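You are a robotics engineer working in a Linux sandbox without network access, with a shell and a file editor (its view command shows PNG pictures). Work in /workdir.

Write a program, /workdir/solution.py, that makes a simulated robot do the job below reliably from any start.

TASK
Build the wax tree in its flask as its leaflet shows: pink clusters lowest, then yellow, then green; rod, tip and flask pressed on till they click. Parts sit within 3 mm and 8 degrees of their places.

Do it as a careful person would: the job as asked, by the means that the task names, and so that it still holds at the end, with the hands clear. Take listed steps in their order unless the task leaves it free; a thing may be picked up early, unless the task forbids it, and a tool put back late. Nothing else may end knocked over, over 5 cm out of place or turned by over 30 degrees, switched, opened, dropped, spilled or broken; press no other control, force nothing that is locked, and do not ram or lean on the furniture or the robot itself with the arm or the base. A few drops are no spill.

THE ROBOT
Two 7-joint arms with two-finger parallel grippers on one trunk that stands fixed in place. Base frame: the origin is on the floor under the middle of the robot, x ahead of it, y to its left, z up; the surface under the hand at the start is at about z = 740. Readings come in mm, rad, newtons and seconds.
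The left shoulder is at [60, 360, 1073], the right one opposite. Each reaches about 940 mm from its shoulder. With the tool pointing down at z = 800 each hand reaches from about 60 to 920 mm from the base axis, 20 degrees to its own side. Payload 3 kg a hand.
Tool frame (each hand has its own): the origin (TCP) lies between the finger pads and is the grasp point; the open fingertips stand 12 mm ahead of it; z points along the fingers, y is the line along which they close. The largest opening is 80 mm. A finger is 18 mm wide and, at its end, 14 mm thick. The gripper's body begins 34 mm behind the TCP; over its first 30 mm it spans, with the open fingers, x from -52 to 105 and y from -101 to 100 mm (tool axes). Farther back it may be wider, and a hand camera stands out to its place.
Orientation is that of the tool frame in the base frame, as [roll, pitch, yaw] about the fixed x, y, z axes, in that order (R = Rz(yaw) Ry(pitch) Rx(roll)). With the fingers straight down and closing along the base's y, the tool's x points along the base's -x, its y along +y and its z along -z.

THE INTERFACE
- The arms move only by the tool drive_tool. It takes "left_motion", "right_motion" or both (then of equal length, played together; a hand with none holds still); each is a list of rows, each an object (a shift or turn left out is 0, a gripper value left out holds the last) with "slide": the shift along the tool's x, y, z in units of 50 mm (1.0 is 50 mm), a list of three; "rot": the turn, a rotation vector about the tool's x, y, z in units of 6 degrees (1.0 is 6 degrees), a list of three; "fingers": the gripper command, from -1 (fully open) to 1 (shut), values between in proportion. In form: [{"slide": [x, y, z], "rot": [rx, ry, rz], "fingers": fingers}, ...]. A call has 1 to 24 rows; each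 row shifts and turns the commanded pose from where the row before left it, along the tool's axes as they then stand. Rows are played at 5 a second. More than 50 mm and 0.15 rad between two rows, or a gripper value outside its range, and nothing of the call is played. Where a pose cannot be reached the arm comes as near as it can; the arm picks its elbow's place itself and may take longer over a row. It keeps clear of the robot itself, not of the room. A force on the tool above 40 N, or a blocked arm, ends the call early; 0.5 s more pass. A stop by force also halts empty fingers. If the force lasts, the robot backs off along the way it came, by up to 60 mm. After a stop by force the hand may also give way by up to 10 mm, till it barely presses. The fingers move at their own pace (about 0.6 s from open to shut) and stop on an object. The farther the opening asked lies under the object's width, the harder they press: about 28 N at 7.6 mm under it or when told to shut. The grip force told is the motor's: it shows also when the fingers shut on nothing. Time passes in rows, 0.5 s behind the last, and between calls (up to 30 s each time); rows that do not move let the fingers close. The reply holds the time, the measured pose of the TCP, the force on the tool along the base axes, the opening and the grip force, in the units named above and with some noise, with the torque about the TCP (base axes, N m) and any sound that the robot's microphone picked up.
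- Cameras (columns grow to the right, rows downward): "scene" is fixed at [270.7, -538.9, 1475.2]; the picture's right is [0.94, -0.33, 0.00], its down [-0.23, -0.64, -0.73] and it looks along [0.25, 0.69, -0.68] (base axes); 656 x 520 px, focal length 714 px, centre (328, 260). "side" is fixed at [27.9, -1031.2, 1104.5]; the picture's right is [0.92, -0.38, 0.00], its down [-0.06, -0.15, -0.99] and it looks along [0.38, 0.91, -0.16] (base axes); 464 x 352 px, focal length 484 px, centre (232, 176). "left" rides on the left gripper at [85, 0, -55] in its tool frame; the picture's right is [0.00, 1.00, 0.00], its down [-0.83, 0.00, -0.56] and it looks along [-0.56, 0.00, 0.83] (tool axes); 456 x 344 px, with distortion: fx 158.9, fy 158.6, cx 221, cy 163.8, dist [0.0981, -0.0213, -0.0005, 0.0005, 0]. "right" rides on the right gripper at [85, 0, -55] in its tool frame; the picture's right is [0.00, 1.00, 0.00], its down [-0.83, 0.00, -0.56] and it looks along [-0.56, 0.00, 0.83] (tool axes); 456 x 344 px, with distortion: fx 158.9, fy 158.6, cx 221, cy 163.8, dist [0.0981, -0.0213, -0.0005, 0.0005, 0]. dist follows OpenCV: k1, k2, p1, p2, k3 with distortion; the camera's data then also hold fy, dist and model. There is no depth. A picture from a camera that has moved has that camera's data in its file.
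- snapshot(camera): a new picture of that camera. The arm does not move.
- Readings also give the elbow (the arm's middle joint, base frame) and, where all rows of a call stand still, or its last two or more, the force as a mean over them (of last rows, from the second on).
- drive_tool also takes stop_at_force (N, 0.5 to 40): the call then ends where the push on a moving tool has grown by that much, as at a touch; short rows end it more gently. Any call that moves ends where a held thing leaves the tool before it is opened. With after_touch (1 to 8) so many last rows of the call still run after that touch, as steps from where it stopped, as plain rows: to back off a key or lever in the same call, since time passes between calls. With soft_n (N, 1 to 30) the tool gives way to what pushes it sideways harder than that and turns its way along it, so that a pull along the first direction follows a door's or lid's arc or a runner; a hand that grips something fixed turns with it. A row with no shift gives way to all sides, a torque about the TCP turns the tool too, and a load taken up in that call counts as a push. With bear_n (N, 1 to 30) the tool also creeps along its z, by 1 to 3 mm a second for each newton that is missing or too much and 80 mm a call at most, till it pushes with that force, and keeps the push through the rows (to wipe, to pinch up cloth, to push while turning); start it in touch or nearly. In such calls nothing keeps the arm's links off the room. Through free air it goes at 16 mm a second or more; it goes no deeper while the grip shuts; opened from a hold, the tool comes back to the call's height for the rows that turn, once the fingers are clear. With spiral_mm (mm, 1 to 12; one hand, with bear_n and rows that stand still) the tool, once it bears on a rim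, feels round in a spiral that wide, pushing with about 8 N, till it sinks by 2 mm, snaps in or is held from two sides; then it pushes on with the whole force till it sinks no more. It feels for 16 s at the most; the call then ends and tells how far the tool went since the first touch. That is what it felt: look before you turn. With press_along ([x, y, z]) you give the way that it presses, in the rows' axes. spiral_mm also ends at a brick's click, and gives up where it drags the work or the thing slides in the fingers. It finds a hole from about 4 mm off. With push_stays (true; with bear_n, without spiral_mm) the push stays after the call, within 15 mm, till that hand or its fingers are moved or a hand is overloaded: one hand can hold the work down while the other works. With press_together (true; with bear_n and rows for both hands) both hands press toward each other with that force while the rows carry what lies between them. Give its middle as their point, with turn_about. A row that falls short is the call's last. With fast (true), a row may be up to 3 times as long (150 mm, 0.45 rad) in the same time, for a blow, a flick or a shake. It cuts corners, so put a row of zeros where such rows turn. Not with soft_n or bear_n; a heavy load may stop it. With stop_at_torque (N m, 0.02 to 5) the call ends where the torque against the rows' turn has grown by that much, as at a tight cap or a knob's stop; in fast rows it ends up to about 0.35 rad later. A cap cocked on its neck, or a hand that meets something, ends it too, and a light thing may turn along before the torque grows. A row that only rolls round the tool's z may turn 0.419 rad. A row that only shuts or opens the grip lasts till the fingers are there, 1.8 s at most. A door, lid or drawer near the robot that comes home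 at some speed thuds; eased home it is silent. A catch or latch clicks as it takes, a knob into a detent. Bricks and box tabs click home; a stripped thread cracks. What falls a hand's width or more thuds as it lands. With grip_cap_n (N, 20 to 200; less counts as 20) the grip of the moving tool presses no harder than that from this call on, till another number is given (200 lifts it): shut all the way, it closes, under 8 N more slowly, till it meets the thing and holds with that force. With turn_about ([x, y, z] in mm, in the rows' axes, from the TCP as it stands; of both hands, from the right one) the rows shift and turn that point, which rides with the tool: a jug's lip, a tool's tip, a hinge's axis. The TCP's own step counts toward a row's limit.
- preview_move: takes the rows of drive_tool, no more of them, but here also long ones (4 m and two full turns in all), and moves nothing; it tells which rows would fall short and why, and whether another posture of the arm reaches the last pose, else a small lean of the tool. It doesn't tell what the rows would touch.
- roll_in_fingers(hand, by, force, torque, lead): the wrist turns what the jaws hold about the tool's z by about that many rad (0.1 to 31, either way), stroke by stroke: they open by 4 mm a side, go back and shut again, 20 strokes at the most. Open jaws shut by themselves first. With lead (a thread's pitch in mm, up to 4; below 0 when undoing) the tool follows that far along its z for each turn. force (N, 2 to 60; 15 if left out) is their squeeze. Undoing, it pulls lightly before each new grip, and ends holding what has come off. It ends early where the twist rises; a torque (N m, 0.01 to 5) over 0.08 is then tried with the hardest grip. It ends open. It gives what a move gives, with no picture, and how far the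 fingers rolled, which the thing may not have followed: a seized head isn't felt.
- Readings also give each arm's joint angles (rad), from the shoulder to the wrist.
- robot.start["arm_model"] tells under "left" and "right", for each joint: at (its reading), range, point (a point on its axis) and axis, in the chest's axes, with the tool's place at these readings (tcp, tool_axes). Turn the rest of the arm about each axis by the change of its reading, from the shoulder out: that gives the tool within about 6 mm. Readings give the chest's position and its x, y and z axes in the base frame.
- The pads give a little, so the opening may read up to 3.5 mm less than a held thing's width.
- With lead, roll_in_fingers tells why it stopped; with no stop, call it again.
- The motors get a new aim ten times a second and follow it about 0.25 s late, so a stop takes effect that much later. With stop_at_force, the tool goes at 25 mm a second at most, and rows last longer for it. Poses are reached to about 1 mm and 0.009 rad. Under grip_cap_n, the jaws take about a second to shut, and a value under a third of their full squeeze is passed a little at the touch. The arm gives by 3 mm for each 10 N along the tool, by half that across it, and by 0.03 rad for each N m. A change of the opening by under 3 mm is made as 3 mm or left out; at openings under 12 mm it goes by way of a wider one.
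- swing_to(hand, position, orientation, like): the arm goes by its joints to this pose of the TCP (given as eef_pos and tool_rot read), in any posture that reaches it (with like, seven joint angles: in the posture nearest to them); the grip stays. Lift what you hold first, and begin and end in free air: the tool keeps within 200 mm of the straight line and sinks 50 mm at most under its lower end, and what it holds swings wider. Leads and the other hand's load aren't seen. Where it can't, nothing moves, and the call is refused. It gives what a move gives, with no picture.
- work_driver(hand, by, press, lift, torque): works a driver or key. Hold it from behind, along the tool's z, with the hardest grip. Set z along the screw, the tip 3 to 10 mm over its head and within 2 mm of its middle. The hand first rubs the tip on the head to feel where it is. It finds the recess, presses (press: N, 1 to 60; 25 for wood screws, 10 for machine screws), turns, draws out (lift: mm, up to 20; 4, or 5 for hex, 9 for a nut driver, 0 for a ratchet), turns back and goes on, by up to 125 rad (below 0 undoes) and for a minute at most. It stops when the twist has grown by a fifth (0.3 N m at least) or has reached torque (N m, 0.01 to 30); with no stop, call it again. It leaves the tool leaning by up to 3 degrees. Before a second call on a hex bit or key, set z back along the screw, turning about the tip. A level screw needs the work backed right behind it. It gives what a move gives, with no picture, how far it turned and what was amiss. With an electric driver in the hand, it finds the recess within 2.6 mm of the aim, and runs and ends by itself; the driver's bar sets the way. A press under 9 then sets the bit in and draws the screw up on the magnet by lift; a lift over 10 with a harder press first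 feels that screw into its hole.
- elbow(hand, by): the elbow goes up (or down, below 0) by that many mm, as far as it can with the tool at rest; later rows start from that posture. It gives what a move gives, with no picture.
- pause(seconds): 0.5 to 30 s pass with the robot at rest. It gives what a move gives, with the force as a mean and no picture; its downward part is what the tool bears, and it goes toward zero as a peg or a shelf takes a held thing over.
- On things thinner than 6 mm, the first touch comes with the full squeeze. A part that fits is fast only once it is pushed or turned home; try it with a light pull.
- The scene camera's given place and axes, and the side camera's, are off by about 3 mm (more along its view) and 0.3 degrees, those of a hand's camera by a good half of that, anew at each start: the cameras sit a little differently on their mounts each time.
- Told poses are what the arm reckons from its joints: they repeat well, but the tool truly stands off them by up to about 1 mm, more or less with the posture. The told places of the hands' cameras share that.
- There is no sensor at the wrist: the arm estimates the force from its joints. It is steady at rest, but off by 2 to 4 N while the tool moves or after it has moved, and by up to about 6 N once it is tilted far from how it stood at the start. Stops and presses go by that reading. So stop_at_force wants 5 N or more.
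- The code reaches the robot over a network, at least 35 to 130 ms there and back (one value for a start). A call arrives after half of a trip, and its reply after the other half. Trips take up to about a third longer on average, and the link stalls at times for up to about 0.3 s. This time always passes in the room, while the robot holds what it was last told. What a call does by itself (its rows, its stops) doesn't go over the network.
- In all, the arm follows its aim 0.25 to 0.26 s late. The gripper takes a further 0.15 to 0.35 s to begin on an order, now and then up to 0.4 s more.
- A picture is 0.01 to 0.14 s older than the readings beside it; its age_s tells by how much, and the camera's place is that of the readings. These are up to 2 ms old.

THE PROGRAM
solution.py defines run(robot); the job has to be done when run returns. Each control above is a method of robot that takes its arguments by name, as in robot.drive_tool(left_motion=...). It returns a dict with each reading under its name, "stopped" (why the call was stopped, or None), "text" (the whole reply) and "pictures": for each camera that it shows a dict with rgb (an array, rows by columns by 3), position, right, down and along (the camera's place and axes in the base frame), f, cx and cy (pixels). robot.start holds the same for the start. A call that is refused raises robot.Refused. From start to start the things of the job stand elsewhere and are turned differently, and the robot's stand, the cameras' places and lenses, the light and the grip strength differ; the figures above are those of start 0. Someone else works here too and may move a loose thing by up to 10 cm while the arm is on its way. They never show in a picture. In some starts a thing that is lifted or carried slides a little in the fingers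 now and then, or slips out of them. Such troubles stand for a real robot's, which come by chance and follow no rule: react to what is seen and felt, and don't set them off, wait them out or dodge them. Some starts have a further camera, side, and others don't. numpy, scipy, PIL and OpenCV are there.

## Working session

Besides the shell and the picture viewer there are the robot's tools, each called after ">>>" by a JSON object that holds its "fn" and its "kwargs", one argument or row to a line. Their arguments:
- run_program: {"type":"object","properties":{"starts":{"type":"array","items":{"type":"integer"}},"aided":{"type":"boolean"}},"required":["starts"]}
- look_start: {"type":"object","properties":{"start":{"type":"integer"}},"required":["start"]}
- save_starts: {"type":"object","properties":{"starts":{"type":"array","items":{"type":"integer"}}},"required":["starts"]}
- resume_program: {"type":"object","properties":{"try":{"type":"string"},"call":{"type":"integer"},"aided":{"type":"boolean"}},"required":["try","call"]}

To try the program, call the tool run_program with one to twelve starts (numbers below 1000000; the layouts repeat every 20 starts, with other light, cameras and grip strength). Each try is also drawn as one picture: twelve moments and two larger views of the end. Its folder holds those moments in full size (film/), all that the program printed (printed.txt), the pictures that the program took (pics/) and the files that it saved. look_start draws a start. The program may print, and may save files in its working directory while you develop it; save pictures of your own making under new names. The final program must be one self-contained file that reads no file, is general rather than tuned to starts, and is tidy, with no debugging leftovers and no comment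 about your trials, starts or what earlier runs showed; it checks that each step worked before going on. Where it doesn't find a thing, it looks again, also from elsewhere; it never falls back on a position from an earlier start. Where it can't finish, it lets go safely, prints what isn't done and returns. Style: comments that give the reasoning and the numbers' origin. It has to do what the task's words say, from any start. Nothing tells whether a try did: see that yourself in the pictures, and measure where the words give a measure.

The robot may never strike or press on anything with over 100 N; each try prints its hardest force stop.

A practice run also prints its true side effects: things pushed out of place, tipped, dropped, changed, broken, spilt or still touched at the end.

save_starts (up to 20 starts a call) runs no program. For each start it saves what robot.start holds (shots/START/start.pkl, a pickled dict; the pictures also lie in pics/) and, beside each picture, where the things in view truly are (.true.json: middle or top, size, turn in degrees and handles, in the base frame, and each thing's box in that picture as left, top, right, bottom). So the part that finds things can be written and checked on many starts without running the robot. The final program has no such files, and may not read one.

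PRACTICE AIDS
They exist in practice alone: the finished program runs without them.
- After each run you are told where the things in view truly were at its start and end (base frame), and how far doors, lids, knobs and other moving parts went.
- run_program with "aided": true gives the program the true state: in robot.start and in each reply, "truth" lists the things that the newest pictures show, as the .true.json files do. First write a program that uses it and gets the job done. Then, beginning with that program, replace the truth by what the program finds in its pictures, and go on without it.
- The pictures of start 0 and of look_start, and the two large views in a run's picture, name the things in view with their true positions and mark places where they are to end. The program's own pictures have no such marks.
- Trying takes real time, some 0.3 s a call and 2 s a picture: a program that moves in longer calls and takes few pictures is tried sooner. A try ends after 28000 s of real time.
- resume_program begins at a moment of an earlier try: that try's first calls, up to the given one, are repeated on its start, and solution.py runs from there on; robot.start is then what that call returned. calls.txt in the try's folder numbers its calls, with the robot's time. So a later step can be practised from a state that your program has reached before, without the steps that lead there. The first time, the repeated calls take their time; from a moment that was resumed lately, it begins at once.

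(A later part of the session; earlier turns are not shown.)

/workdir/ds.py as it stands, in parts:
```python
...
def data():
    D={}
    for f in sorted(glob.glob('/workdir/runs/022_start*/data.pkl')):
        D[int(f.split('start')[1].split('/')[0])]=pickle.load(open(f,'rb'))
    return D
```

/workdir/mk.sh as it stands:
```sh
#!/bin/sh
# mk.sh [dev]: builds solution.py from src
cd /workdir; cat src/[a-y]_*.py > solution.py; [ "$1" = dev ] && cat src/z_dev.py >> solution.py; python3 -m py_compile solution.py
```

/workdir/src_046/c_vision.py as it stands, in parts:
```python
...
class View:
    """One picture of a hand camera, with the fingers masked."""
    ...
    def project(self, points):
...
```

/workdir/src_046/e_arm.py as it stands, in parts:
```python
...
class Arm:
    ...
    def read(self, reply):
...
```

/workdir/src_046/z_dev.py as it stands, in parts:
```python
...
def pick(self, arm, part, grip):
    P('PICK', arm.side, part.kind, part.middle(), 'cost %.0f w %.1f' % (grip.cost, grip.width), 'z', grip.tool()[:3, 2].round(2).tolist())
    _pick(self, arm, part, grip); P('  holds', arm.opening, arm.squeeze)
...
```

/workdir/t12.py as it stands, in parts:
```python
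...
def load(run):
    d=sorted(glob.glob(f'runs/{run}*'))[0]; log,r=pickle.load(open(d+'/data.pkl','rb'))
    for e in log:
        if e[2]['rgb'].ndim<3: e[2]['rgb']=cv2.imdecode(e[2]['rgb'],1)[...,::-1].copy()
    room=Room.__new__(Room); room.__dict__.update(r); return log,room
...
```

>>> {"fn": "run_program", "kwargs": {
  "starts": [320,321,322,323,325,326,327,329,330,332,336,337],
  "aided": true
}}

```text
start 320: the program ran to its end; ended at 1116 s after 716 calls; force stops 0; side effects: none; picture: runs/048_start320/film.png
truly, at the start (base frame, mm): sprue base middle [491.0, 105.0, 748.0], turned 65.0 degrees; bead cluster middle [367.0, 120.0, 746.0], turned 156.0 degrees; bead cluster middle [442.0, 384.0, 746.0], turned 33.0 degrees; disc cluster middle [552.0, 324.0, 746.0], turned -86.0 degrees; disc cluster middle [410.0, 202.0, 746.0], turned -12.0 degrees; earring cluster middle [400.0, 50.0, 746.0], turned 108.0 degrees; earring cluster middle [329.0, 207.0, 746.0], turned -122.0 degrees; earring cluster middle [657.0, 357.0, 746.0], turned 104.0 degrees; earring cluster middle [301.0, 50.0, 746.0], turned 142.0 degrees; flask sleeve middle [638.0, 202.0, 757.0], turned -121.0 degrees; sprue rod middle [555.0, 20.0, 805.0], turned -90.0 degrees; wax tip middle [594.0, 118.0, 747.0], turned -49.0 degrees; casting flask middle [534.0, -126.0, 770.0], turned 91.0 degrees; hatch panel middle [540.0, -263.0, 786.0], turned 180.0 degrees; barrel panel middle [540.0, -305.0, 786.0], turned 0.0 degrees; end plate middle [408.0, -280.0, 753.0], turned -90.0 degrees
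truly, at the end (base frame, mm): sprue base middle [330.0, -91.0, 748.0], turned 65.0 degrees; bead cluster middle [331.0, -91.0, 776.0], turned -60.0 degrees; disc cluster middle [330.0, -91.0, 787.0], turned 30.0 degrees; disc cluster middle [330.0, -91.0, 798.0], turned -60.0 degrees; earring cluster middle [330.0, -91.0, 810.0], turned -150.0 degrees; earring cluster middle [331.0, -91.0, 843.0], turned 120.0 degrees; earring cluster middle [330.0, -91.0, 832.0], turned 32.0 degrees; earring cluster middle [330.0, -91.0, 821.0], turned -60.0 degrees; flask sleeve middle [330.0, -91.0, 877.0], turned -120.0 degrees; sprue rod middle [330.0, -91.0, 802.0], turned -90.0 degrees; wax tip middle [330.0, -91.0, 857.0], turned -49.0 degrees; casting flask middle [330.0, -91.0, 809.0], turned 60.0 degrees; end plate middle [408.0, -280.0, 753.0], turned -90.0 degrees; hatch panel middle [540.0, -263.0, 786.0], turned 180.0 degrees; barrel panel middle [540.0, -305.0, 786.0], turned 0.0 degrees; barrel panel middle [540.0, -343.0, 786.0], turned 0.0 degrees
Step 5 (yellow): the yellow is not where it should be.
The tree stands in its flask.
yaws [0, 0, 0, 0, 0, 0, 2, 0] tilts [0, 0, 0, 0, 0, 0, 0, 0]
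rod z746 t0 d0 tip z849 t0 d0 flask z746 t180 d0 sleeve z860 t0 d0
[716 1116s] cpu 19

start 321: the program ran to its end; ended at 991 s after 639 calls; force stops 0; side effects: none; picture: runs/048_start321/film.png
truly, at the start (base frame, mm): sprue base middle [734.0, 231.0, 748.0], turned 81.0 degrees; bead cluster middle [745.0, 124.0, 746.0], turned -64.0 degrees; bead cluster middle [650.0, 152.0, 746.0], turned 2.0 degrees; disc cluster middle [592.0, 388.0, 746.0], turned 114.0 degrees; disc cluster middle [851.0, 326.0, 746.0], turned -56.0 degrees; earring cluster middle [566.0, 128.0, 746.0], turned 56.0 degrees; earring cluster middle [559.0, 239.0, 746.0], turned 94.0 degrees; earring cluster middle [622.0, 307.0, 746.0], turned 101.0 degrees; earring cluster middle [583.0, 7.0, 746.0], turned 119.0 degrees; flask sleeve middle [626.0, -125.0, 757.0], turned 75.0 degrees; sprue rod middle [755.0, 20.0, 805.0], turned -90.0 degrees; wax tip middle [630.0, 94.0, 747.0], turned 17.0 degrees; casting flask middle [795.0, -117.0, 770.0], turned -92.0 degrees; hatch panel middle [740.0, -263.0, 786.0], turned 180.0 degrees; barrel panel middle [740.0, -305.0, 786.0], turned 0.0 degrees; end plate middle [608.0, -280.0, 753.0], turned -90.0 degrees
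truly, at the end (base frame, mm): sprue base middle [669.0, 230.0, 748.0], turned 110.0 degrees; bead cluster middle [669.0, 230.0, 776.0], turned 89.0 degrees; bead cluster middle [669.0, 229.0, 765.0], turned -1.0 degrees; disc cluster middle [669.0, 230.0, 787.0], turned 179.0 degrees; disc cluster middle [669.0, 230.0, 798.0], turned -91.0 degrees; earring cluster middle [669.0, 230.0, 821.0], turned -91.0 degrees; earring cluster middle [669.0, 230.0, 810.0], turned 179.0 degrees; earring cluster middle [669.0, 230.0, 843.0], turned 87.0 degrees; earring cluster middle [669.0, 230.0, 832.0], turned 179.0 degrees; flask sleeve middle [669.0, 230.0, 877.0], turned 75.0 degrees; sprue rod middle [669.0, 230.0, 802.0], turned -91.0 degrees; wax tip middle [669.0, 230.0, 857.0], turned 15.0 degrees; casting flask middle [669.0, 230.0, 809.0], turned 27.0 degrees; wax tree leaflet middle [1012.0, 148.0, 873.0], turned -90.0 degrees; bearing bush middle [508.0, -425.0, 748.0], turned -90.0 degrees
spiral at 586 [669.1, 230.0, 856.0] 
The tree stands in its flask.
yaws [0, 0, 0, 0, 0, 0, 0, -2] tilts [0, 0, 0, 0, 0, 0, 0, 0]
rod z746 t0 d0 tip z849 t0 d0 flask z746 t180 d0 sleeve z860 t0 d0
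[639 991s] cpu 17

start 322: the program ran to its end; ended at 1078 s after 678 calls; force stops 0; side effects: none; picture: runs/048_start322/film.png
truly, at the start (base frame, mm): sprue base middle [408.0, -88.0, 748.0], turned -1.0 degrees; bead cluster middle [518.0, 177.0, 746.0], turned 97.0 degrees; bead cluster middle [523.0, 456.0, 746.0], turned 37.0 degrees; disc cluster middle [609.0, 358.0, 746.0], turned -169.0 degrees; disc cluster middle [343.0, 26.0, 746.0], turned 82.0 degrees; earring cluster middle [542.0, 265.0, 746.0], turned 105.0 degrees; earring cluster middle [442.0, 269.0, 746.0], turned -10.0 degrees; earring cluster middle [524.0, 393.0, 746.0], turned -174.0 degrees; earring cluster middle [411.0, 208.0, 746.0], turned -102.0 degrees; flask sleeve middle [507.0, 78.0, 757.0], turned 31.0 degrees; sprue rod middle [605.0, 70.0, 805.0], turned -90.0 degrees; wax tip middle [442.0, 342.0, 747.0], turned -50.0 degrees; casting flask middle [621.0, -110.0, 770.0], turned -129.0 degrees; hatch panel middle [590.0, -213.0, 786.0], turned 180.0 degrees; barrel panel middle [590.0, -255.0, 786.0], turned 0.0 degrees; barrel panel middle [590.0, -293.0, 786.0], turned 0.0 degrees
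truly, at the end (base frame, mm): sprue base middle [431.0, 11.0, 748.0], turned -89.0 degrees; bead cluster middle [431.0, 11.0, 776.0], turned -61.0 degrees; bead cluster middle [431.0, 11.0, 766.0], turned 29.0 degrees; disc cluster middle [431.0, 11.0, 787.0], turned 29.0 degrees; disc cluster middle [431.0, 11.0, 798.0], turned 119.0 degrees; earring cluster middle [431.0, 11.0, 821.0], turned -63.0 degrees; earring cluster middle [432.0, 11.0, 832.0], turned -153.0 degrees; earring cluster middle [431.0, 11.0, 810.0], turned 29.0 degrees; earring cluster middle [431.0, 11.0, 843.0], turned 117.0 degrees; flask sleeve middle [431.0, 11.0, 877.0], turned 107.0 degrees; sprue rod middle [431.0, 11.0, 802.0], turned -90.0 degrees; wax tip middle [431.0, 11.0, 857.0], turned -50.0 degrees; casting flask middle [431.0, 11.0, 809.0], turned 105.0 degrees; end plate middle [458.0, -230.0, 753.0], turned -90.0 degrees; hatch panel middle [590.0, -213.0, 786.0], turned 180.0 degrees; barrel panel middle [590.0, -255.0, 786.0], turned 0.0 degrees
The tree stands in its flask.
yaws [0, 0, 0, 0, 0, -2, -2, -2] tilts [0, 0, 0, 0, 0, 0, 0, 0]
rod z746 t0 d0 tip z849 t0 d0 flask z746 t180 d0 sleeve z860 t0 d0
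[678 1078s] cpu 17

start 323: the program ran to its end; ended at 1154 s after 749 calls; force stops 0; side effects: none; picture: runs/048_start323/film.png
truly, at the start (base frame, mm): sprue base middle [386.0, 56.0, 748.0], turned 145.0 degrees; bead cluster middle [423.0, 467.0, 746.0], turned -52.0 degrees; bead cluster middle [369.0, 273.0, 746.0], turned 162.0 degrees; disc cluster middle [445.0, 153.0, 746.0], turned 41.0 degrees; disc cluster middle [605.0, 54.0, 746.0], turned -107.0 degrees; earring cluster middle [593.0, 365.0, 746.0], turned 178.0 degrees; earring cluster middle [539.0, 210.0, 746.0], turned 20.0 degrees; earring cluster middle [601.0, 442.0, 746.0], turned -137.0 degrees; earring cluster middle [660.0, 300.0, 746.0], turned 134.0 degrees; flask sleeve middle [497.0, 23.0, 757.0], turned -8.0 degrees; sprue rod middle [605.0, 120.0, 805.0], turned -90.0 degrees; wax tip middle [546.0, 136.0, 747.0], turned -83.0 degrees; casting flask middle [659.0, -57.0, 770.0], turned 26.0 degrees; barrel panel middle [590.0, -205.0, 786.0], turned 0.0 degrees; hatch panel middle [590.0, -163.0, 786.0], turned 180.0 degrees; barrel panel middle [590.0, -243.0, 786.0], turned 0.0 degrees
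truly, at the end (base frame, mm): sprue base middle [469.0, 349.0, 748.0], turned 144.0 degrees; bead cluster middle [469.0, 349.0, 776.0], turned -90.0 degrees; disc cluster middle [469.0, 349.0, 787.0], turned 0.0 degrees; disc cluster middle [469.0, 349.0, 798.0], turned -90.0 degrees; earring cluster middle [469.0, 348.0, 843.0], turned 89.0 degrees; earring cluster middle [469.0, 348.0, 821.0], turned 90.0 degrees; flask sleeve middle [470.0, 348.0, 877.0], turned -11.0 degrees; sprue rod middle [469.0, 349.0, 802.0], turned -90.0 degrees; wax tip middle [469.0, 349.0, 857.0], turned -173.0 degrees; casting flask middle [469.0, 349.0, 809.0], turned 45.0 degrees; wax tree leaflet middle [831.0, 273.0, 873.0], turned -95.0 degrees; bearing bush middle [358.0, -325.0, 748.0], turned -90.0 degrees; contact ring middle [415.0, -354.0, 746.0], turned -90.0 degrees; drive gear middle [460.0, -580.0, 751.0], turned -78.0 degrees; shaft spacer middle [425.0, -298.0, 751.0], turned -90.0 degrees; barrel cage middle [540.0, -380.0, 816.0], turned -90.0 degrees
Step 6 (yellow): the yellow is not where it should be.
spiral at 695 [469.9, 348.9, 857.3]  it sank and bears again, or is held from
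The tree stands in its flask.
yaws [0, 0, 0, 0, -1, 0, 1, -1] tilts [0, 0, 0, 0, 0, 0, 0, 0]
rod z746 t0 d0 tip z849 t0 d0 flask z746 t180 d0 sleeve z860 t0 d1
[749 1154s] cpu 20

start 325: the program ran to its end; ended at 1003 s after 609 calls; force stops 0; side effects: none; picture: runs/048_start325/film.png
truly, at the start (base frame, mm): sprue base middle [491.0, 181.0, 748.0], turned 155.0 degrees; bead cluster middle [451.0, 296.0, 746.0], turned -87.0 degrees; bead cluster middle [502.0, 516.0, 746.0], turned -168.0 degrees; disc cluster middle [642.0, 327.0, 746.0], turned -126.0 degrees; disc cluster middle [578.0, 24.0, 746.0], turned 143.0 degrees; earring cluster middle [593.0, 258.0, 746.0], turned 18.0 degrees; earring cluster middle [666.0, 175.0, 746.0], turned 47.0 degrees; earring cluster middle [394.0, 157.0, 746.0], turned -30.0 degrees; earring cluster middle [556.0, 325.0, 746.0], turned -177.0 degrees; flask sleeve middle [344.0, 307.0, 757.0], turned 153.0 degrees; sprue rod middle [605.0, 120.0, 805.0], turned -90.0 degrees; wax tip middle [574.0, 175.0, 747.0], turned -119.0 degrees; casting flask middle [415.0, -13.0, 770.0], turned 76.0 degrees; hatch panel middle [590.0, -163.0, 786.0], turned 180.0 degrees; barrel panel middle [590.0, -205.0, 786.0], turned 0.0 degrees; end plate middle [458.0, -180.0, 753.0], turned -90.0 degrees
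truly, at the end (base frame, mm): sprue base middle [491.0, 181.0, 748.0], turned 155.0 degrees; bead cluster middle [491.0, 181.0, 776.0], turned 75.0 degrees; bead cluster middle [491.0, 181.0, 766.0], turned 165.0 degrees; disc cluster middle [491.0, 181.0, 787.0], turned -15.0 degrees; disc cluster middle [491.0, 181.0, 798.0], turned -107.0 degrees; earring cluster middle [492.0, 181.0, 832.0], turned 163.0 degrees; earring cluster middle [491.0, 181.0, 843.0], turned 74.0 degrees; earring cluster middle [492.0, 181.0, 821.0], turned 72.0 degrees; earring cluster middle [491.0, 181.0, 810.0], turned 164.0 degrees; flask sleeve middle [492.0, 180.0, 877.0], turned 148.0 degrees; sprue rod middle [491.0, 181.0, 802.0], turned -90.0 degrees; wax tip middle [491.0, 181.0, 857.0], turned -180.0 degrees; casting flask middle [491.0, 181.0, 809.0], turned 30.0 degrees; wax tree leaflet middle [853.0, 159.0, 873.0], turned -91.0 degrees; hatch panel middle [590.0, -163.0, 786.0], turned 180.0 degrees; bearing bush middle [358.0, -325.0, 748.0], turned -90.0 degrees
The tree stands in its flask.
yaws [0, 0, 0, -2, -1, -3, -2, -1] tilts [0, 0, 0, 0, 0, 0, 0, 0]
rod z746 t0 d0 tip z849 t0 d0 flask z746 t0 d0 sleeve z860 t0 d1
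[609 1003s] cpu 15

start 326: the program ran to its end; ended at 2807 s after 2112 calls; force stops 0; side effects: wax flask on the floor; picture: runs/048_start326/film.png
truly, at the start (base frame, mm): sprue base middle [514.0, -51.0, 748.0], turned -122.0 degrees; bead cluster middle [799.0, 232.0, 746.0], turned -118.0 degrees; bead cluster middle [503.0, 46.0, 746.0], turned -137.0 degrees; disc cluster middle [492.0, 261.0, 746.0], turned 123.0 degrees; disc cluster middle [642.0, 26.0, 746.0], turned -57.0 degrees; earring cluster middle [828.0, 171.0, 746.0], turned -175.0 degrees; earring cluster middle [610.0, 153.0, 746.0], turned -51.0 degrees; earring cluster middle [721.0, 381.0, 746.0], turned 164.0 degrees; earring cluster middle [597.0, 305.0, 746.0], turned 21.0 degrees; flask sleeve middle [648.0, -65.0, 757.0], turned -34.0 degrees; sprue rod middle [755.0, 20.0, 805.0], turned -90.0 degrees; wax tip middle [743.0, 201.0, 747.0], turned -24.0 degrees; casting flask middle [790.0, -120.0, 770.0], turned 11.0 degrees; end plate middle [608.0, -280.0, 753.0], turned -90.0 degrees; hatch panel middle [740.0, -263.0, 786.0], turned 180.0 degrees; barrel panel middle [740.0, -305.0, 786.0], turned 0.0 degrees
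truly, at the end (base frame, mm): sprue base middle [515.0, -49.0, 748.0], turned -121.0 degrees; bead cluster middle [514.0, -49.0, 776.0], turned -120.0 degrees; bead cluster middle [514.0, -49.0, 766.0], turned 150.0 degrees; disc cluster middle [514.0, -49.0, 787.0], turned -30.0 degrees; disc cluster middle [514.0, -49.0, 798.0], turned 60.0 degrees; earring cluster middle [515.0, -49.0, 843.0], turned -120.0 degrees; earring cluster middle [515.0, -50.0, 832.0], turned 153.0 degrees; earring cluster middle [514.0, -49.0, 810.0], turned -30.0 degrees; earring cluster middle [514.0, -49.0, 821.0], turned 60.0 degrees; flask sleeve middle [648.0, -65.0, 757.0], turned -34.0 degrees; sprue rod middle [515.0, -49.0, 802.0], turned -90.0 degrees; wax tip middle [515.0, -49.0, 857.0], turned -24.0 degrees; casting flask middle [381.0, 303.0, 30.0], turned -130.0 degrees; end plate middle [608.0, -280.0, 753.0], turned -90.0 degrees; hatch panel middle [740.0, -263.0, 786.0], turned 180.0 degrees; barrel panel middle [740.0, -305.0, 786.0], turned 0.0 degrees
Step 12 (flask): the flask is not where it should be.
Step 12 (flask): the flask is not where it should be.
Step 12 (flask): the flask is not where it should be.
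Step 12 (flask): the flask is not where it should be.
Step 12 (flask): the flask is not where it should be.
Step 12 (flask): the flask is not where it should be.
Step 12 (flask): the flask is not where it should be.
Step 12 (flask): the flask is not where it should be.
Step 12 (flask): the flask is not where it should be.
Step 12 (flask): the flask is not where it should be.
Step 12 (flask): the flask is not where it should be.
Not done: flask, sleeve; the flask could not be put in its place.
yaws [0, 0, 0, 0, 0, 0, 3, 0] tilts [0, 0, 0, 0, 0, 0, 0, 0]
rod z746 t0 d0 tip z849 t0 d0
[2112 2807s] cpu 125

start 327: the program ran to its end; ended at 890 s after 583 calls; force stops 0; side effects: none; picture: runs/048_start327/film.png
truly, at the start (base frame, mm): sprue base middle [435.0, 115.0, 748.0], turned -3.0 degrees; bead cluster middle [583.0, -111.0, 746.0], turned 25.0 degrees; bead cluster middle [445.0, 214.0, 746.0], turned -102.0 degrees; disc cluster middle [699.0, 73.0, 746.0], turned -14.0 degrees; disc cluster middle [445.0, -133.0, 746.0], turned 164.0 degrees; earring cluster middle [487.0, 313.0, 746.0], turned -110.0 degrees; earring cluster middle [604.0, 186.0, 746.0], turned -62.0 degrees; earring cluster middle [696.0, 194.0, 746.0], turned -171.0 degrees; earring cluster middle [506.0, 199.0, 746.0], turned -96.0 degrees; flask sleeve middle [403.0, 4.0, 757.0], turned 17.0 degrees; sprue rod middle [655.0, 20.0, 805.0], turned -90.0 degrees; wax tip middle [631.0, 68.0, 747.0], turned -11.0 degrees; casting flask middle [536.0, 68.0, 770.0], turned 81.0 degrees; hatch panel middle [640.0, -263.0, 786.0], turned 180.0 degrees; end plate middle [508.0, -280.0, 753.0], turned -90.0 degrees; barrel panel middle [640.0, -305.0, 786.0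], turned 0.0 degrees
truly, at the end (base frame, mm): sprue base middle [630.0, 329.0, 748.0], turned -2.0 degrees; bead cluster middle [630.0, 330.0, 776.0], turned -90.0 degrees; bead cluster middle [630.0, 329.0, 766.0], turned -180.0 degrees; disc cluster middle [630.0, 330.0, 798.0], turned -90.0 degrees; disc cluster middle [630.0, 330.0, 787.0], turned -180.0 degrees; earring cluster middle [630.0, 330.0, 810.0], turned -180.0 degrees; earring cluster middle [630.0, 330.0, 832.0], turned -180.0 degrees; earring cluster middle [630.0, 330.0, 843.0], turned 89.0 degrees; flask sleeve middle [630.0, 329.0, 877.0], turned 15.0 degrees; sprue rod middle [630.0, 329.0, 802.0], turned -90.0 degrees; wax tip middle [630.0, 329.0, 857.0], turned -10.0 degrees; casting flask middle [630.0, 329.0, 809.0], turned 88.0 degrees; wax tree leaflet middle [887.0, 185.0, 873.0], turned -97.0 degrees; bearing bush middle [408.0, -425.0, 748.0], turned -90.0 degrees; contact ring middle [465.0, -454.0, 746.0], turned -90.0 degrees; shaft spacer middle [475.0, -398.0, 751.0], turned -90.0 degrees
The tree stands in its flask.
yaws [0, 0, 0, 0, 0, 0, 0, -1] tilts [0, 0, 0, 0, 0, 0, 0, 0]
rod z746 t0 d0 tip z849 t0 d0 flask z746 t180 d0 sleeve z860 t0 d0
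[583 890s] cpu 15

start 329: the program ran to its end; ended at 1055 s after 676 calls; force stops 0; side effects: none; picture: runs/048_start329/film.png
truly, at the start (base frame, mm): sprue base middle [481.0, 395.0, 748.0], turned -138.0 degrees; bead cluster middle [637.0, 85.0, 746.0], turned -88.0 degrees; bead cluster middle [640.0, 232.0, 746.0], turned -92.0 degrees; disc cluster middle [324.0, 89.0, 746.0], turned -75.0 degrees; disc cluster middle [317.0, -31.0, 746.0], turned -43.0 degrees; earring cluster middle [618.0, 304.0, 746.0], turned -165.0 degrees; earring cluster middle [433.0, 225.0, 746.0], turned 42.0 degrees; earring cluster middle [455.0, -23.0, 746.0], turned -27.0 degrees; earring cluster middle [394.0, 100.0, 746.0], turned -47.0 degrees; flask sleeve middle [548.0, 153.0, 757.0], turned -24.0 degrees; sprue rod middle [555.0, 20.0, 805.0], turned -90.0 degrees; wax tip middle [656.0, 13.0, 747.0], turned -133.0 degrees; casting flask middle [623.0, -91.0, 770.0], turned 52.0 degrees; wax tree leaflet middle [800.0, 147.0, 873.0], turned -89.0 degrees; hatch panel middle [540.0, -263.0, 786.0], turned 180.0 degrees; barrel panel middle [540.0, -305.0, 786.0], turned 0.0 degrees
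truly, at the end (base frame, mm): sprue base middle [489.0, 330.0, 748.0], turned -138.0 degrees; bead cluster middle [489.0, 330.0, 776.0], turned -179.0 degrees; bead cluster middle [489.0, 330.0, 766.0], turned -89.0 degrees; disc cluster middle [489.0, 330.0, 798.0], turned 1.0 degrees; disc cluster middle [489.0, 330.0, 787.0], turned 91.0 degrees; earring cluster middle [489.0, 330.0, 843.0], turned -179.0 degrees; earring cluster middle [489.0, 330.0, 832.0], turned 90.0 degrees; earring cluster middle [489.0, 331.0, 821.0], turned 1.0 degrees; earring cluster middle [489.0, 330.0, 810.0], turned 90.0 degrees; flask sleeve middle [489.0, 330.0, 877.0], turned -25.0 degrees; sprue rod middle [489.0, 330.0, 802.0], turned -90.0 degrees; wax tip middle [489.0, 330.0, 857.0], turned 156.0 degrees; casting flask middle [489.0, 330.0, 809.0], turned 31.0 degrees; wax tree leaflet middle [800.0, 147.0, 873.0], turned -89.0 degrees; bearing bush middle [308.0, -425.0, 748.0], turned -90.0 degrees; contact ring middle [365.0, -454.0, 746.0], turned -90.0 degrees
Step 1 (base): the base is not where it should be.
slid rod 2 at 115
spiral at 621 [490.7, 329.4, 856.8]  it sank and bears again, or is held from
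The tree stands in its flask.
yaws [0, 0, 0, 0, -1, 0, -1, 0] tilts [0, 0, 0, 0, 0, 0, 0, 0]
rod z746 t0 d0 tip z849 t0 d0 flask z746 t180 d0 sleeve z860 t0 d0
[676 1055s] cpu 22

start 330: the program ran to its end; ended at 1216 s after 795 calls; force stops 0; side effects: none; picture: runs/048_start330/film.png
truly, at the start (base frame, mm): sprue base middle [605.0, 138.0, 748.0], turned 5.0 degrees; bead cluster middle [549.0, 221.0, 746.0], turned 110.0 degrees; bead cluster middle [451.0, 113.0, 746.0], turned -63.0 degrees; disc cluster middle [462.0, 356.0, 746.0], turned 165.0 degrees; disc cluster middle [540.0, -81.0, 746.0], turned -78.0 degrees; earring cluster middle [541.0, 44.0, 746.0], turned -155.0 degrees; earring cluster middle [338.0, 338.0, 746.0], turned 139.0 degrees; earring cluster middle [419.0, -3.0, 746.0], turned 16.0 degrees; earring cluster middle [422.0, 196.0, 746.0], turned 95.0 degrees; flask sleeve middle [514.0, -165.0, 757.0], turned 177.0 degrees; sprue rod middle [605.0, 20.0, 805.0], turned -90.0 degrees; wax tip middle [369.0, 237.0, 747.0], turned -1.0 degrees; casting flask middle [688.0, -104.0, 770.0], turned 171.0 degrees; hatch panel middle [590.0, -263.0, 786.0], turned 180.0 degrees; wax tree leaflet middle [855.0, 215.0, 873.0], turned -93.0 degrees; end plate middle [458.0, -280.0, 753.0], turned -90.0 degrees
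truly, at the end (base frame, mm): sprue base middle [590.0, 329.0, 748.0], turned 6.0 degrees; bead cluster middle [591.0, 328.0, 766.0], turned -177.0 degrees; bead cluster middle [591.0, 328.0, 776.0], turned 93.0 degrees; disc cluster middle [591.0, 329.0, 787.0], turned 3.0 degrees; disc cluster middle [590.0, 328.0, 798.0], turned 94.0 degrees; earring cluster middle [590.0, 329.0, 832.0], turned 4.0 degrees; earring cluster middle [590.0, 329.0, 843.0], turned -86.0 degrees; earring cluster middle [590.0, 329.0, 821.0], turned 94.0 degrees; earring cluster middle [590.0, 328.0, 810.0], turned -176.0 degrees; flask sleeve middle [589.0, 328.0, 877.0], turned -108.0 degrees; sprue rod middle [590.0, 329.0, 802.0], turned -90.0 degrees; wax tip middle [590.0, 329.0, 857.0], turned -1.0 degrees; casting flask middle [590.0, 329.0, 809.0], turned 75.0 degrees; wax tree leaflet middle [855.0, 215.0, 873.0], turned -93.0 degrees; bearing bush middle [358.0, -425.0, 748.0], turned -90.0 degrees; contact ring middle [415.0, -454.0, 746.0], turned -90.0 degrees
Step 11 (tip): the tip is not where it should be.
The tree stands in its flask.
yaws [0, 0, 0, 1, 1, 1, 1, 1] tilts [0, 0, 0, 0, 0, 0, 0, 0]
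rod z746 t0 d0 tip z849 t0 d0 flask z746 t180 d0 sleeve z860 t0 d1
[795 1216s] cpu 20

start 332: the program ran to its end; ended at 999 s after 679 calls; force stops 0; side effects: none; picture: runs/048_start332/film.png
truly, at the start (base frame, mm): sprue base middle [624.0, 96.0, 748.0], turned -173.0 degrees; bead cluster middle [472.0, 226.0, 746.0], turned 40.0 degrees; bead cluster middle [511.0, 121.0, 746.0], turned 0.0 degrees; disc cluster middle [533.0, 24.0, 746.0], turned 90.0 degrees; disc cluster middle [507.0, 304.0, 746.0], turned -93.0 degrees; earring cluster middle [558.0, 250.0, 746.0], turned -106.0 degrees; earring cluster middle [623.0, 260.0, 746.0], turned -60.0 degrees; earring cluster middle [423.0, 309.0, 746.0], turned -91.0 degrees; earring cluster middle [427.0, 113.0, 746.0], turned -32.0 degrees; flask sleeve middle [441.0, -78.0, 757.0], turned -95.0 degrees; sprue rod middle [655.0, 20.0, 805.0], turned -90.0 degrees; wax tip middle [552.0, -72.0, 747.0], turned 170.0 degrees; casting flask middle [722.0, -69.0, 770.0], turned -126.0 degrees; hatch panel middle [640.0, -263.0, 786.0], turned 180.0 degrees; barrel panel middle [640.0, -305.0, 786.0], turned 0.0 degrees; end plate middle [508.0, -280.0, 753.0], turned -90.0 degrees
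truly, at the end (base frame, mm): sprue base middle [570.0, 171.0, 748.0], turned -156.0 degrees; bead cluster middle [571.0, 171.0, 766.0], turned 45.0 degrees; bead cluster middle [570.0, 171.0, 776.0], turned -45.0 degrees; disc cluster middle [570.0, 171.0, 798.0], turned 135.0 degrees; disc cluster middle [570.0, 171.0, 787.0], turned 45.0 degrees; earring cluster middle [570.0, 171.0, 843.0], turned 134.0 degrees; earring cluster middle [570.0, 171.0, 810.0], turned 45.0 degrees; earring cluster middle [570.0, 171.0, 821.0], turned 135.0 degrees; earring cluster middle [570.0, 171.0, 832.0], turned 45.0 degrees; flask sleeve middle [571.0, 171.0, 877.0], turned -95.0 degrees; sprue rod middle [570.0, 171.0, 802.0], turned -90.0 degrees; wax tip middle [570.0, 171.0, 857.0], turned 171.0 degrees; casting flask middle [570.0, 171.0, 809.0], turned -135.0 degrees; wax tree leaflet middle [834.0, 230.0, 873.0], turned -92.0 degrees; bearing bush middle [408.0, -425.0, 748.0], turned -90.0 degrees; contact ring middle [465.0, -454.0, 746.0], turned -90.0 degrees
Step 1 (base): the base is not where it should be.
The tree stands in its flask.
yaws [0, 0, 0, 0, 0, 0, 0, -1] tilts [0, 0, 0, 0, 0, 0, 0, 0]
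rod z746 t0 d0 tip z849 t0 d0 flask z746 t0 d0 sleeve z860 t0 d1
[679 999s] cpu 21

start 336: the program ran to its end; ended at 1080 s after 748 calls; force stops 0; side effects: none; picture: runs/048_start336/film.png
truly, at the start (base frame, mm): sprue base middle [390.0, 143.0, 748.0], turned -13.0 degrees; bead cluster middle [754.0, 185.0, 746.0], turned 39.0 degrees; bead cluster middle [693.0, 352.0, 746.0], turned -30.0 degrees; disc cluster middle [526.0, 318.0, 746.0], turned 42.0 degrees; disc cluster middle [577.0, 111.0, 746.0], turned 162.0 degrees; earring cluster middle [490.0, 164.0, 746.0], turned -90.0 degrees; earring cluster middle [581.0, 222.0, 746.0], turned -73.0 degrees; earring cluster middle [500.0, 15.0, 746.0], turned -160.0 degrees; earring cluster middle [591.0, 39.0, 746.0], turned -9.0 degrees; flask sleeve middle [590.0, -47.0, 757.0], turned 167.0 degrees; sprue rod middle [655.0, 20.0, 805.0], turned -90.0 degrees; wax tip middle [655.0, -69.0, 747.0], turned 95.0 degrees; casting flask middle [740.0, -135.0, 770.0], turned 65.0 degrees; end plate middle [508.0, -280.0, 753.0], turned -90.0 degrees; hatch panel middle [640.0, -263.0, 786.0], turned 180.0 degrees; barrel panel middle [640.0, -305.0, 786.0], turned 0.0 degrees
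truly, at the end (base frame, mm): sprue base middle [390.0, 144.0, 748.0], turned -12.0 degrees; bead cluster middle [389.0, 144.0, 776.0], turned 91.0 degrees; bead cluster middle [389.0, 144.0, 766.0], turned 1.0 degrees; disc cluster middle [389.0, 144.0, 798.0], turned 91.0 degrees; disc cluster middle [389.0, 144.0, 787.0], turned -179.0 degrees; earring cluster middle [390.0, 144.0, 821.0], turned 90.0 degrees; earring cluster middle [389.0, 144.0, 810.0], turned 3.0 degrees; earring cluster middle [390.0, 144.0, 832.0], turned -180.0 degrees; earring cluster middle [390.0, 144.0, 843.0], turned 93.0 degrees; flask sleeve middle [390.0, 143.0, 877.0], turned 167.0 degrees; sprue rod middle [390.0, 144.0, 802.0], turned -90.0 degrees; wax tip middle [390.0, 144.0, 857.0], turned 95.0 degrees; casting flask middle [390.0, 144.0, 809.0], turned -132.0 degrees; bearing bush middle [408.0, -425.0, 748.0], turned -90.0 degrees; contact ring middle [465.0, -454.0, 746.0], turned -90.0 degrees; shaft spacer middle [475.0, -398.0, 751.0], turned -90.0 degrees
Step 5 (yellow): the yellow is not where it should be.
The tree stands in its flask.
yaws [0, 0, 0, 0, 2, -1, -1, 2] tilts [0, 0, 0, 0, 0, 0, 0, 0]
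rod z746 t0 d0 tip z849 t0 d0 flask z746 t180 d0 sleeve z860 t0 d1
[748 1080s] cpu 20

start 337: the program ran to its end; ended at 1038 s after 721 calls; force stops 0; side effects: none; picture: runs/048_start337/film.png
truly, at the start (base frame, mm): sprue base middle [347.0, 125.0, 748.0], turned 34.0 degrees; bead cluster middle [452.0, 26.0, 746.0], turned -53.0 degrees; bead cluster middle [372.0, 336.0, 746.0], turned 48.0 degrees; disc cluster middle [435.0, 162.0, 746.0], turned 70.0 degrees; disc cluster middle [638.0, 329.0, 746.0], turned -124.0 degrees; earring cluster middle [368.0, -69.0, 746.0], turned -114.0 degrees; earring cluster middle [549.0, 113.0, 746.0], turned 108.0 degrees; earring cluster middle [627.0, 81.0, 746.0], turned -15.0 degrees; earring cluster middle [527.0, 295.0, 746.0], turned 170.0 degrees; flask sleeve middle [454.0, -142.0, 757.0], turned 9.0 degrees; sprue rod middle [555.0, 20.0, 805.0], turned -90.0 degrees; wax tip middle [308.0, 241.0, 747.0], turned 17.0 degrees; casting flask middle [601.0, -121.0, 770.0], turned 168.0 degrees; hatch panel middle [540.0, -263.0, 786.0], turned 180.0 degrees; barrel panel middle [540.0, -305.0, 786.0], turned 0.0 degrees; barrel panel middle [540.0, -343.0, 786.0], turned 0.0 degrees
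truly, at the end (base frame, mm): sprue base middle [348.0, 126.0, 748.0], turned 34.0 degrees; bead cluster middle [348.0, 126.0, 766.0], turned 2.0 degrees; bead cluster middle [348.0, 126.0, 776.0], turned -88.0 degrees; disc cluster middle [348.0, 126.0, 787.0], turned -178.0 degrees; disc cluster middle [348.0, 126.0, 798.0], turned -88.0 degrees; earring cluster middle [349.0, 125.0, 821.0], turned 92.0 degrees; earring cluster middle [349.0, 126.0, 832.0], turned -179.0 degrees; earring cluster middle [348.0, 126.0, 843.0], turned 91.0 degrees; earring cluster middle [348.0, 126.0, 810.0], turned 1.0 degrees; flask sleeve middle [348.0, 126.0, 877.0], turned 69.0 degrees; sprue rod middle [348.0, 126.0, 802.0], turned -90.0 degrees; wax tip middle [348.0, 126.0, 857.0], turned 18.0 degrees; casting flask middle [348.0, 126.0, 809.0], turned 105.0 degrees; bearing bush middle [308.0, -425.0, 748.0], turned -90.0 degrees; contact ring middle [365.0, -454.0, 746.0], turned -90.0 degrees; shaft spacer middle [375.0, -398.0, 751.0], turned -90.0 degrees
spiral at 671 [348.3, 125.4, 856.4]  it sank and bears again, or is held from
The tree stands in its flask.
yaws [0, 0, 0, 0, -1, 0, -1, -1] tilts [0, 0, 0, 0, 0, 0, 0, 0]
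rod z746 t0 d0 tip z849 t0 d0 flask z746 t0 d0 sleeve z860 t0 d0
[721 1038s] cpu 17
```

```bash
cd /workdir; grep -n "flask" runs/048_start326/log.txt | head -20 | cut -c1-200; awk '/PICK .* flask/{f=1} f' runs/048_start326/log.txt | head -24 | cut -c1-200; python3 - <<'EOF'
import pickle
log,_=pickle.load(open('runs/048_start326/data.pkl','rb'))
last=None;n=0
for e in log:
    for t in e[7]:
        if t['name']=='casting flask':
            cur=(tuple(t['centre']),t['yaw'],t['tilt'])
            if cur!=last and n<30: print(e[0],cur); n+=1
            last=cur
EOF
```

```text
163:[765 1127s] PICK right flask [ 791.7 -119.6  770. ] cost 35 w 60.0 z [0.23, -0.06, -0.97]
164:[780 1152s]   meas flask loose xyw ov 0.99 d [-0.8  1.5  0. ] rot [ 0.  -0.   1.1] err 0.6 0.7 0.0 yaw 0.0 tilt 90
165:[785 1159s]   meas flask loose xyw ov 0.98 d [-0.4 -0.3  0. ] rot [-0.   0.  -0.2] err 0.2 0.7 0.0 yaw 0.0 tilt 90
169:Step 12 (flask): stopped (right hand): the held thing left the tool; the commanded pose is now the measured one.
170:[791 1171s] RELEASE flask loose tcp [548.6 309.9 934.8] grip 2.2 0.1
172:[877 1279s] SURVEY 12 missing ['flask'] left 535.0 ceil 876.0 876.0
173:[889 1297s]   meas flask built xyz ov 0.00 d [ 3.2 -0.2 -3.9] rot [0. 0. 0.] err 136.4 -351.1 751.1 yaw 0.0 tilt 90
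174:Step 12 (flask): the flask is not where it should be.
175:[971 1390s] SURVEY 12 missing ['flask'] left 535.0 ceil 876.0 876.0
176:[983 1408s]   meas flask built xyz ov 0.00 d [ 5.5  1.4 -5.5] rot [0. 0. 0.] err 138.7 -349.5 749.5 yaw 0.0 tilt 90
177:Step 12 (flask): the flask is not where it should be.
178:[1065 1507s] SURVEY 12 missing ['flask'] left 535.0 ceil 876.0 876.0
179:[1077 1524s]   meas flask built xyz ov 0.00 d [ 3.7  1.4 -5.1] rot [0. 0. 0.] err 136.9 -349.5 749.9 yaw 0.0 tilt 90
180:Step 12 (flask): the flask is not where it should be.
181:[1159 1623s] SURVEY 12 missing ['flask'] left 535.0 ceil 876.0 876.0
182:[1171 1641s]   meas flask built xyz ov 0.00 d [ 2.3  1.9 -2.4] rot [0. 0. 0.] err 135.5 -349.0 752.6 yaw 0.0 tilt 90
183:Step 12 (flask): the flask is not where it should be.
184:[1253 1738s] SURVEY 12 missing ['flask'] left 535.0 ceil 876.0 876.0
185:[1265 1756s]   meas flask built xyz ov 0.00 d [ 4.5  1.1 -4.2] rot [0. 0. 0.] err 137.7 -349.8 750.8 yaw 0.0 tilt 90
186:Step 12 (flask): the flask is not where it should be.
[765 1127s] PICK right flask [ 791.7 -119.6  770. ] cost 35 w 60.0 z [0.23, -0.06, -0.97]
[780 1152s]   meas flask loose xyw ov 0.99 d [-0.8  1.5  0. ] rot [ 0.  -0.   1.1] err 0.6 0.7 0.0 yaw 0.0 tilt 90
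[785 1159s]   meas flask loose xyw ov 0.98 d [-0.4 -0.3  0. ] rot [-0.   0.  -0.2] err 0.2 0.7 0.0 yaw 0.0 tilt 90
[788 1164s]   holds 59.5 39.6
[791 1171s] STOP swing_to ght hand): the held thing left the tool [330.1, 330.0, 1120.8] [-0.3, -1.4, 2.4] 
[791 1171s] heard: thud
Step 12 (flask): stopped (right hand): the held thing left the tool; the commanded pose is now the measured one.
[791 1171s] RELEASE flask loose tcp [548.6 309.9 934.8] grip 2.2 0.1
[793 1173s] heard: thud, thud
[877 1279s] SURVEY 12 missing ['flask'] left 535.0 ceil 876.0 876.0
[889 1297s]   meas flask built xyz ov 0.00 d [ 3.2 -0.2 -3.9] rot [0. 0. 0.] err 136.4 -351.1 751.1 yaw 0.0 tilt 90
Step 12 (flask): the flask is not where it should be.
[971 1390s] SURVEY 12 missing ['flask'] left 535.0 ceil 876.0 876.0
[983 1408s]   meas flask built xyz ov 0.00 d [ 5.5  1.4 -5.5] rot [0. 0. 0.] err 138.7 -349.5 749.5 yaw 0.0 tilt 90
Step 12 (flask): the flask is not where it should be.
[1065 1507s] SURVEY 12 missing ['flask'] left 535.0 ceil 876.0 876.0
[1077 1524s]   meas flask built xyz ov 0.00 d [ 3.7  1.4 -5.1] rot [0. 0. 0.] err 136.9 -349.5 749.9 yaw 0.0 tilt 90
Step 12 (flask): the flask is not where it should be.
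[1159 1623s] SURVEY 12 missing ['flask'] left 535.0 ceil 876.0 876.0
[1171 1641s]   meas flask built xyz ov 0.00 d [ 2.3  1.9 -2.4] rot [0. 0. 0.] err 135.5 -349.0 752.6 yaw 0.0 tilt 90
Step 12 (flask): the flask is not where it should be.
[1253 1738s] SURVEY 12 missing ['flask'] left 535.0 ceil 876.0 876.0
[1265 1756s]   meas flask built xyz ov 0.00 d [ 4.5  1.1 -4.2] rot [0. 0. 0.] err 137.7 -349.8 750.8 yaw 0.0 tilt 90
Step 12 (flask): the flask is not where it should be.
5 ((790.0, -120.0, 770.0), 11.0, 90)
799 ((381.0, 303.0, 30.0), -130.0, 90)
```

```bash
cd /workdir; sed -n 786,795p runs/048_start326/calls.txt | cut -c1-330; grep -n "SURVEY" runs/048_start326/log.txt | head -1; python3 - <<'EOF'
import pickle
log,room=pickle.load(open('runs/048_start326/data.pkl','rb'))
print({k:v for k,v in room.items() if k!='things'})
EOF
cat rs.py; cat x1.py | head -40
```

```text
786 1159.7 s drive_tool
787 1162.2 s drive_tool
788 1164.0 s drive_tool
789 1165.6 s drive_tool
790 1167.3 s drive_tool
791 1170.6 s swing_to
792 1171.7 s drive_tool
793 1173.0 s drive_tool
794 1174.2 s drive_tool
795 1178.7 s swing_to
1:[29 33s] SURVEY 13 missing [] left 535.0 ceil 876.0 876.0
{'front': np.float64(440.0), 'left': np.float64(535.0), 'wall': np.float64(550.0), 'back': np.float64(920.0), 'leaflet': array([[ 9.99846110e-01,  1.75429597e-02,  0.00000000e+00,
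         8.84868421e+02],
       [-1.75429597e-02,  9.99846110e-01,  0.00000000e+00,
         8.50000000e+01],
       [ 0.00000000e+00,  0.00000000e+00,  1.00000000e+00,
         7.40000000e+02],
       [ 0.00000000e+00,  0.00000000e+00,  0.00000000e+00,
         1.00000000e+00]])}
# rs.py START file.py : resume-experiment build; file defines go(robot, arm)
import sys,pickle,subprocess
s=pickle.load(open(f'shots/{sys.argv[1]}/start.pkl','rb'))
subprocess.run(['./mk.sh'])
open('solution.py','a').write('\nSTART=%r\n'%{k:s[k] for k in ('arm_model','chest position','chest axes')}+'''
np.set_printoptions(precision=1,suppress=True,linewidth=200)
def tr(robot,*names):
    T=robot.snapshot(camera='left').get('truth',[])
    return ' | '.join('%s %s z%s t%s'%(t['name'],np.round(t['centre'][:2],1),t['foot_top_z'][0],t['tilt']) for t in T if any(t['name'].startswith(n) for n in names))
def run(robot):
    robot.start.update({k:v for k,v in START.items() if k not in robot.start})
    go(robot,Arm(robot,'left'))
'''+open(sys.argv[2]).read())
def go(robot,arm):
    R=arm.tool[:3,:3]; c=np.array([490.1,74.6,0])
    print(tr(robot,'casting','flask sl'))
    def raw(n,**k):
        r=robot.drive_tool(left_motion=[{}]*n,**k); arm.read(r); return r
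    for i,off in enumerate([(1.4,-1.6),(0,2),(3,0),(-2,-2),(0,-3),(-2,1),(0,0)]):
        arm.go(pose(c+[*off,912],R),within=.6,stop_at_force=8)
        arm.slide(pose(c+[*off,886],R),2,stop_at_force=6)
        print(off,'touch',arm.tool[:3,3],tr(robot,'flask sl'))
        t=robot.pause(seconds=.5)['time']
        r=raw(3,bear_n=8,spiral_mm=4); print('  spiral %.0fs'%(r['time']-t),arm.tool[:3,3],r['left_ft_force'],(r['stopped'] or '')[29:80])
        print('  ',tr(robot,'casting','flask sl'))
        arm.go(shifted(arm.tool,[0,0,912-arm.tool[2,3]]),4)
```

```bash
cd /workdir; cat > slips.py <<'EOF'
import pickle,re,glob,sys
import numpy as np
N={'rod':'sprue rod','flask':'casting flask','tip':'wax tip','base':'sprue base','sleeve':'flask sleeve'}
for d in sorted(sum((glob.glob(f'runs/{r}_*') for r in sys.argv[1:]),[])):
    try: L=open(d+'/log.txt').read().splitlines()
    except: continue
    log=None
    for i,l in enumerate(L):
        if 'PICK' in l: pick=l
        if 'holds' in l: hold=l
        if 'STOP' in l and 'left the tool' in l:
            n=int(l[1:].split()[0]); k=pick.split()[4]
            if k not in N: continue
            if log is None: log,_=pickle.load(open(d+'/data.pkl','rb'))
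            aft=[(e[0],t) for e in log if e[0]>n for t in e[7] if t['name']==N[k]]
            T=[x.split() for x in open(d+'/calls.txt')]; tt={int(x[0]):float(x[1]) for x in T if x and x[0].isdigit()}
            print(d[5:],k,l.split()[3][:5],'dt %.1f'%(tt[n]-tt[int(hold[1:].split()[0])]),'from',re.search(r'\w \[(.*?)\]',pick).group(1),'at',re.search(r'tool \[(.*?)\]',l).group(1),'->',aft and (aft[0][1]['centre'],aft[0][1]['tilt']))
EOF
python3 slips.py '03*' '04*'
```

```text
Traceback (most recent call last):
  File "/workdir/slips.py", line 14, in <module>
    if log is None: log,_=pickle.load(open(d+'/data.pkl','rb'))
                                      ~~~~^^^^^^^^^^^^^^^^^^^^
FileNotFoundError: [Errno 2] No such file or directory: 'runs/036_start6/data.pkl'
```

```bash
cd /workdir; sed -i "s|    try: L=open(d+'/log.txt').read().splitlines()|    try: L=open(d+'/log.txt').read().splitlines(); open(d+'/data.pkl')|" slips.py; python3 slips.py '03*' '04*'
```

```text
044_start29 rod swing dt 4.8 from 555.6  20.2 810.5 at 554.6, 173.2, 994.9 -> ([471.0, 236.0, 747.0], 92)
044_start29 flask drive dt 2.2 from 390.4 -70.3 770.  at 355.5, -93.4, 814.2 -> ([390.0, -69.0, 770.0], 90)
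044_start29 flask drive dt 6.0 from 391.1 -71.6 770.  at 418.1, -53.8, 856.4 -> ([390.0, -66.0, 770.0], 90)
044_start41 flask drive dt 4.5 from 569.8  49.6 770.  at 569.8, 53.9, 844.7 -> ([570.0, 49.0, 770.0], 90)
044_start43 rod drive dt 12.4 from 605.6 120.4 810.5 at 469.4, 351.2, 885.7 -> ([469.0, 350.0, 803.0], 0)
044_start72 base drive dt 2.9 from 625.1  95.9 748.5 at 624.0, 96.9, 889.9 -> ([627.0, 95.0, 748.0], 0)
045_start204 base drive dt 3.5 from 722.5 251.1 748.5 at 721.6, 251.7, 922.1 -> ([744.0, 262.0, 748.0], 0)
045_start211 rod drive dt 8.9 from 555.3  19.4 810.5 at 328.6, -88.6, 952.5 -> ([330.0, -90.0, 803.0], 0)
045_start211 tip swing dt 5.1 from 553.9 205.3 746.1 at 429.8, -8.4, 923.8 -> ([448.0, 5.0, 747.0], 0)
045_start211 flask drive dt 2.8 from 639.9 178.2 770.  at 638.0, 176.9, 887.4 -> ([640.0, 179.0, 770.0], 90)
045_start219 rod drive dt 11.3 from 754.6  20.8 810.5 at 650.3, 329.1, 880.3 -> ([651.0, 328.0, 803.0], 0)
045_start219 flask drive dt 7.1 from 570.   70.4 770.  at 615.9, 114.7, 859.9 -> ([638.0, 139.0, 803.0], 180)
045_start219 flask drive dt 3.0 from 637.6 139.6 803.  at 637.8, 139.9, 962.6 -> ([638.0, 139.0, 828.0], 180)
048_start326 flask swing dt 6.6 from  791.7 -119.6  770.  at 330.1, 330.0, 1120.8 -> ([381.0, 303.0, 30.0], 90)
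```

```bash
cd /workdir; cat lk2.py; grep -n "tip" runs/048_start327/log.txt | cut -c1-120; python3 - <<'EOF'
import pickle,cv2,numpy as np
log,_=pickle.load(open('runs/048_start327/data.pkl','rb'))
import importlib.util,sys
src=''.join(open('src/'+f).read() for f in ['a_head.py','b_shapes.py','c_vision.py'])
exec(src)
out=[]
for e in log:
    t=[t for t in e[7] if t['name']=='wax tip']
    if t and np.linalg.norm(np.array(t[0]['centre'])-e[2]['position'])<135:
        pic={**e[2],'rgb':cv2.imdecode(e[2]['rgb'],1)[...,::-1]}
        v=View(pic,e[3],e[4],e[5]); p=v.project(np.array(t[0]['centre'])).astype(int)
        if 40<p[0]<410 and 40<p[1]<300:
            out.append(cv2.resize(pic['rgb'][p[1]-40:p[1]+40,p[0]-40:p[0]+40,::-1],None,fx=3,fy=3,interpolation=cv2.INTER_CUBIC)); print(e[0],t[0])
cv2.imwrite('v/a.png',np.hstack(out[:5]))
EOF
```

```text
# lk2.py RUN n1,n2.. cols scale x0 y0 x1 y1 : raw crops with a pixel grid
import sys,glob,pickle,cv2,numpy as np
d=sorted(glob.glob(f'runs/{sys.argv[1]}*'))[0]; log,room=pickle.load(open(d+'/data.pkl','rb'))
ns=[int(x) for x in sys.argv[2].split(',')]; cols=int(sys.argv[3]); sc=int(sys.argv[4]); x0,y0,x1,y1=map(int,sys.argv[5:9])
ims=[]
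for n in ns:
    e=min(log,key=lambda e:abs(e[0]-n)); im=cv2.resize(np.ascontiguousarray(e[2]['rgb'][y0:y1,x0:x1,::-1]),None,fx=sc,fy=sc,interpolation=cv2.INTER_CUBIC)
    im[::10*sc,::3]=255; im[::3,::10*sc]=255
    cv2.putText(im,str(e[0]),(4,14),0,.5,(0,255,255),1); ims.append(im)
while len(ims)%cols: ims.append(ims[0]*0)
cv2.imwrite('v/a.png',np.vstack([np.hstack(ims[i:i+cols]) for i in range(0,len(ims),cols)]))
123:[466 717s] PICK left tip [631.3  67.4 746.1] cost 0 w 16.6 z [0.0, 0.0, -1.0]
124:[469 723s]   meas tip loose xy ov 0.98 d [-0.   0.2  0. ] rot [0. 0. 0.] err 0.3 -0.4 0.0 yaw 0.0 tilt 0
125:[474 735s]   meas tip loose xyz ov 0.96 d [-0.  -0.4 -0.1] rot [0. 0. 0.] err 0.3 -0.8 -0.1 yaw 0.0 tilt 0
127:[482 746s]   INHAND tip [ 0.2  0.4 -1.6] tilt 0 15.8 43.4
128:[482 746s]   meas tip loose xy ov 0.96 d [ 1.1 -1.7  0. ] rot [0. 0. 0.] err 0.7 -1.9 -0.7 yaw 0.0 tilt 0
133:[488 755s] RELEASE tip built tcp [629.9 329.  863.8] grip 15.8 42.9
134:[503 775s]   meas tip built xyz ov 0.93 d [ 0.2 -0.1  0.8] rot [0. 0. 0.] err -0.3 0.3 0.8 yaw 0.0 tilt 0
158:rod z746 t0 d0 tip z849 t0 d0 flask z746 t180 d0 sleeve z860 t0 d0
240 {'name': 'wax tip', 'centre': [631.0, 68.0, 747.0], 'size': [17.0, 17.0, 15.0], 'yaw': -11.0, 'tilt': 0, 'foot_top_z': [740.0, 755.0]}
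474 {'name': 'wax tip', 'centre': [631.0, 68.0, 747.0], 'size': [17.0, 17.0, 15.0], 'yaw': -11.0, 'tilt': 0, 'foot_top_z': [740.0, 755.0]}
482 {'name': 'wax tip', 'centre': [629.0, 332.0, 904.0], 'size': [17.0, 17.0, 15.0], 'yaw': -11.0, 'tilt': 0, 'foot_top_z': [897.0, 912.0]}
497 {'name': 'wax tip', 'centre': [630.0, 329.0, 857.0], 'size': [17.0, 17.0, 15.0], 'yaw': -10.0, 'tilt': 0, 'foot_top_z': [849.0, 864.0]}
503 {'name': 'wax tip', 'centre': [630.0, 329.0, 857.0], 'size': [17.0, 17.0, 15.0], 'yaw': -10.0, 'tilt': 0, 'foot_top_z': [849.0, 864.0]}
509 {'name': 'wax tip', 'centre': [630.0, 329.0, 857.0], 'size': [17.0, 17.0, 15.0], 'yaw': -10.0, 'tilt': 0, 'foot_top_z': [849.0, 864.0]}
543 {'name': 'wax tip', 'centre': [630.0, 329.0, 857.0], 'size': [17.0, 17.0, 15.0], 'yaw': -10.0, 'tilt': 0, 'foot_top_z': [849.0, 864.0]}
549 {'name': 'wax tip', 'centre': [630.0, 329.0, 857.0], 'size': [17.0, 17.0, 15.0], 'yaw': -10.0, 'tilt': 0, 'foot_top_z': [849.0, 864.0]}
```

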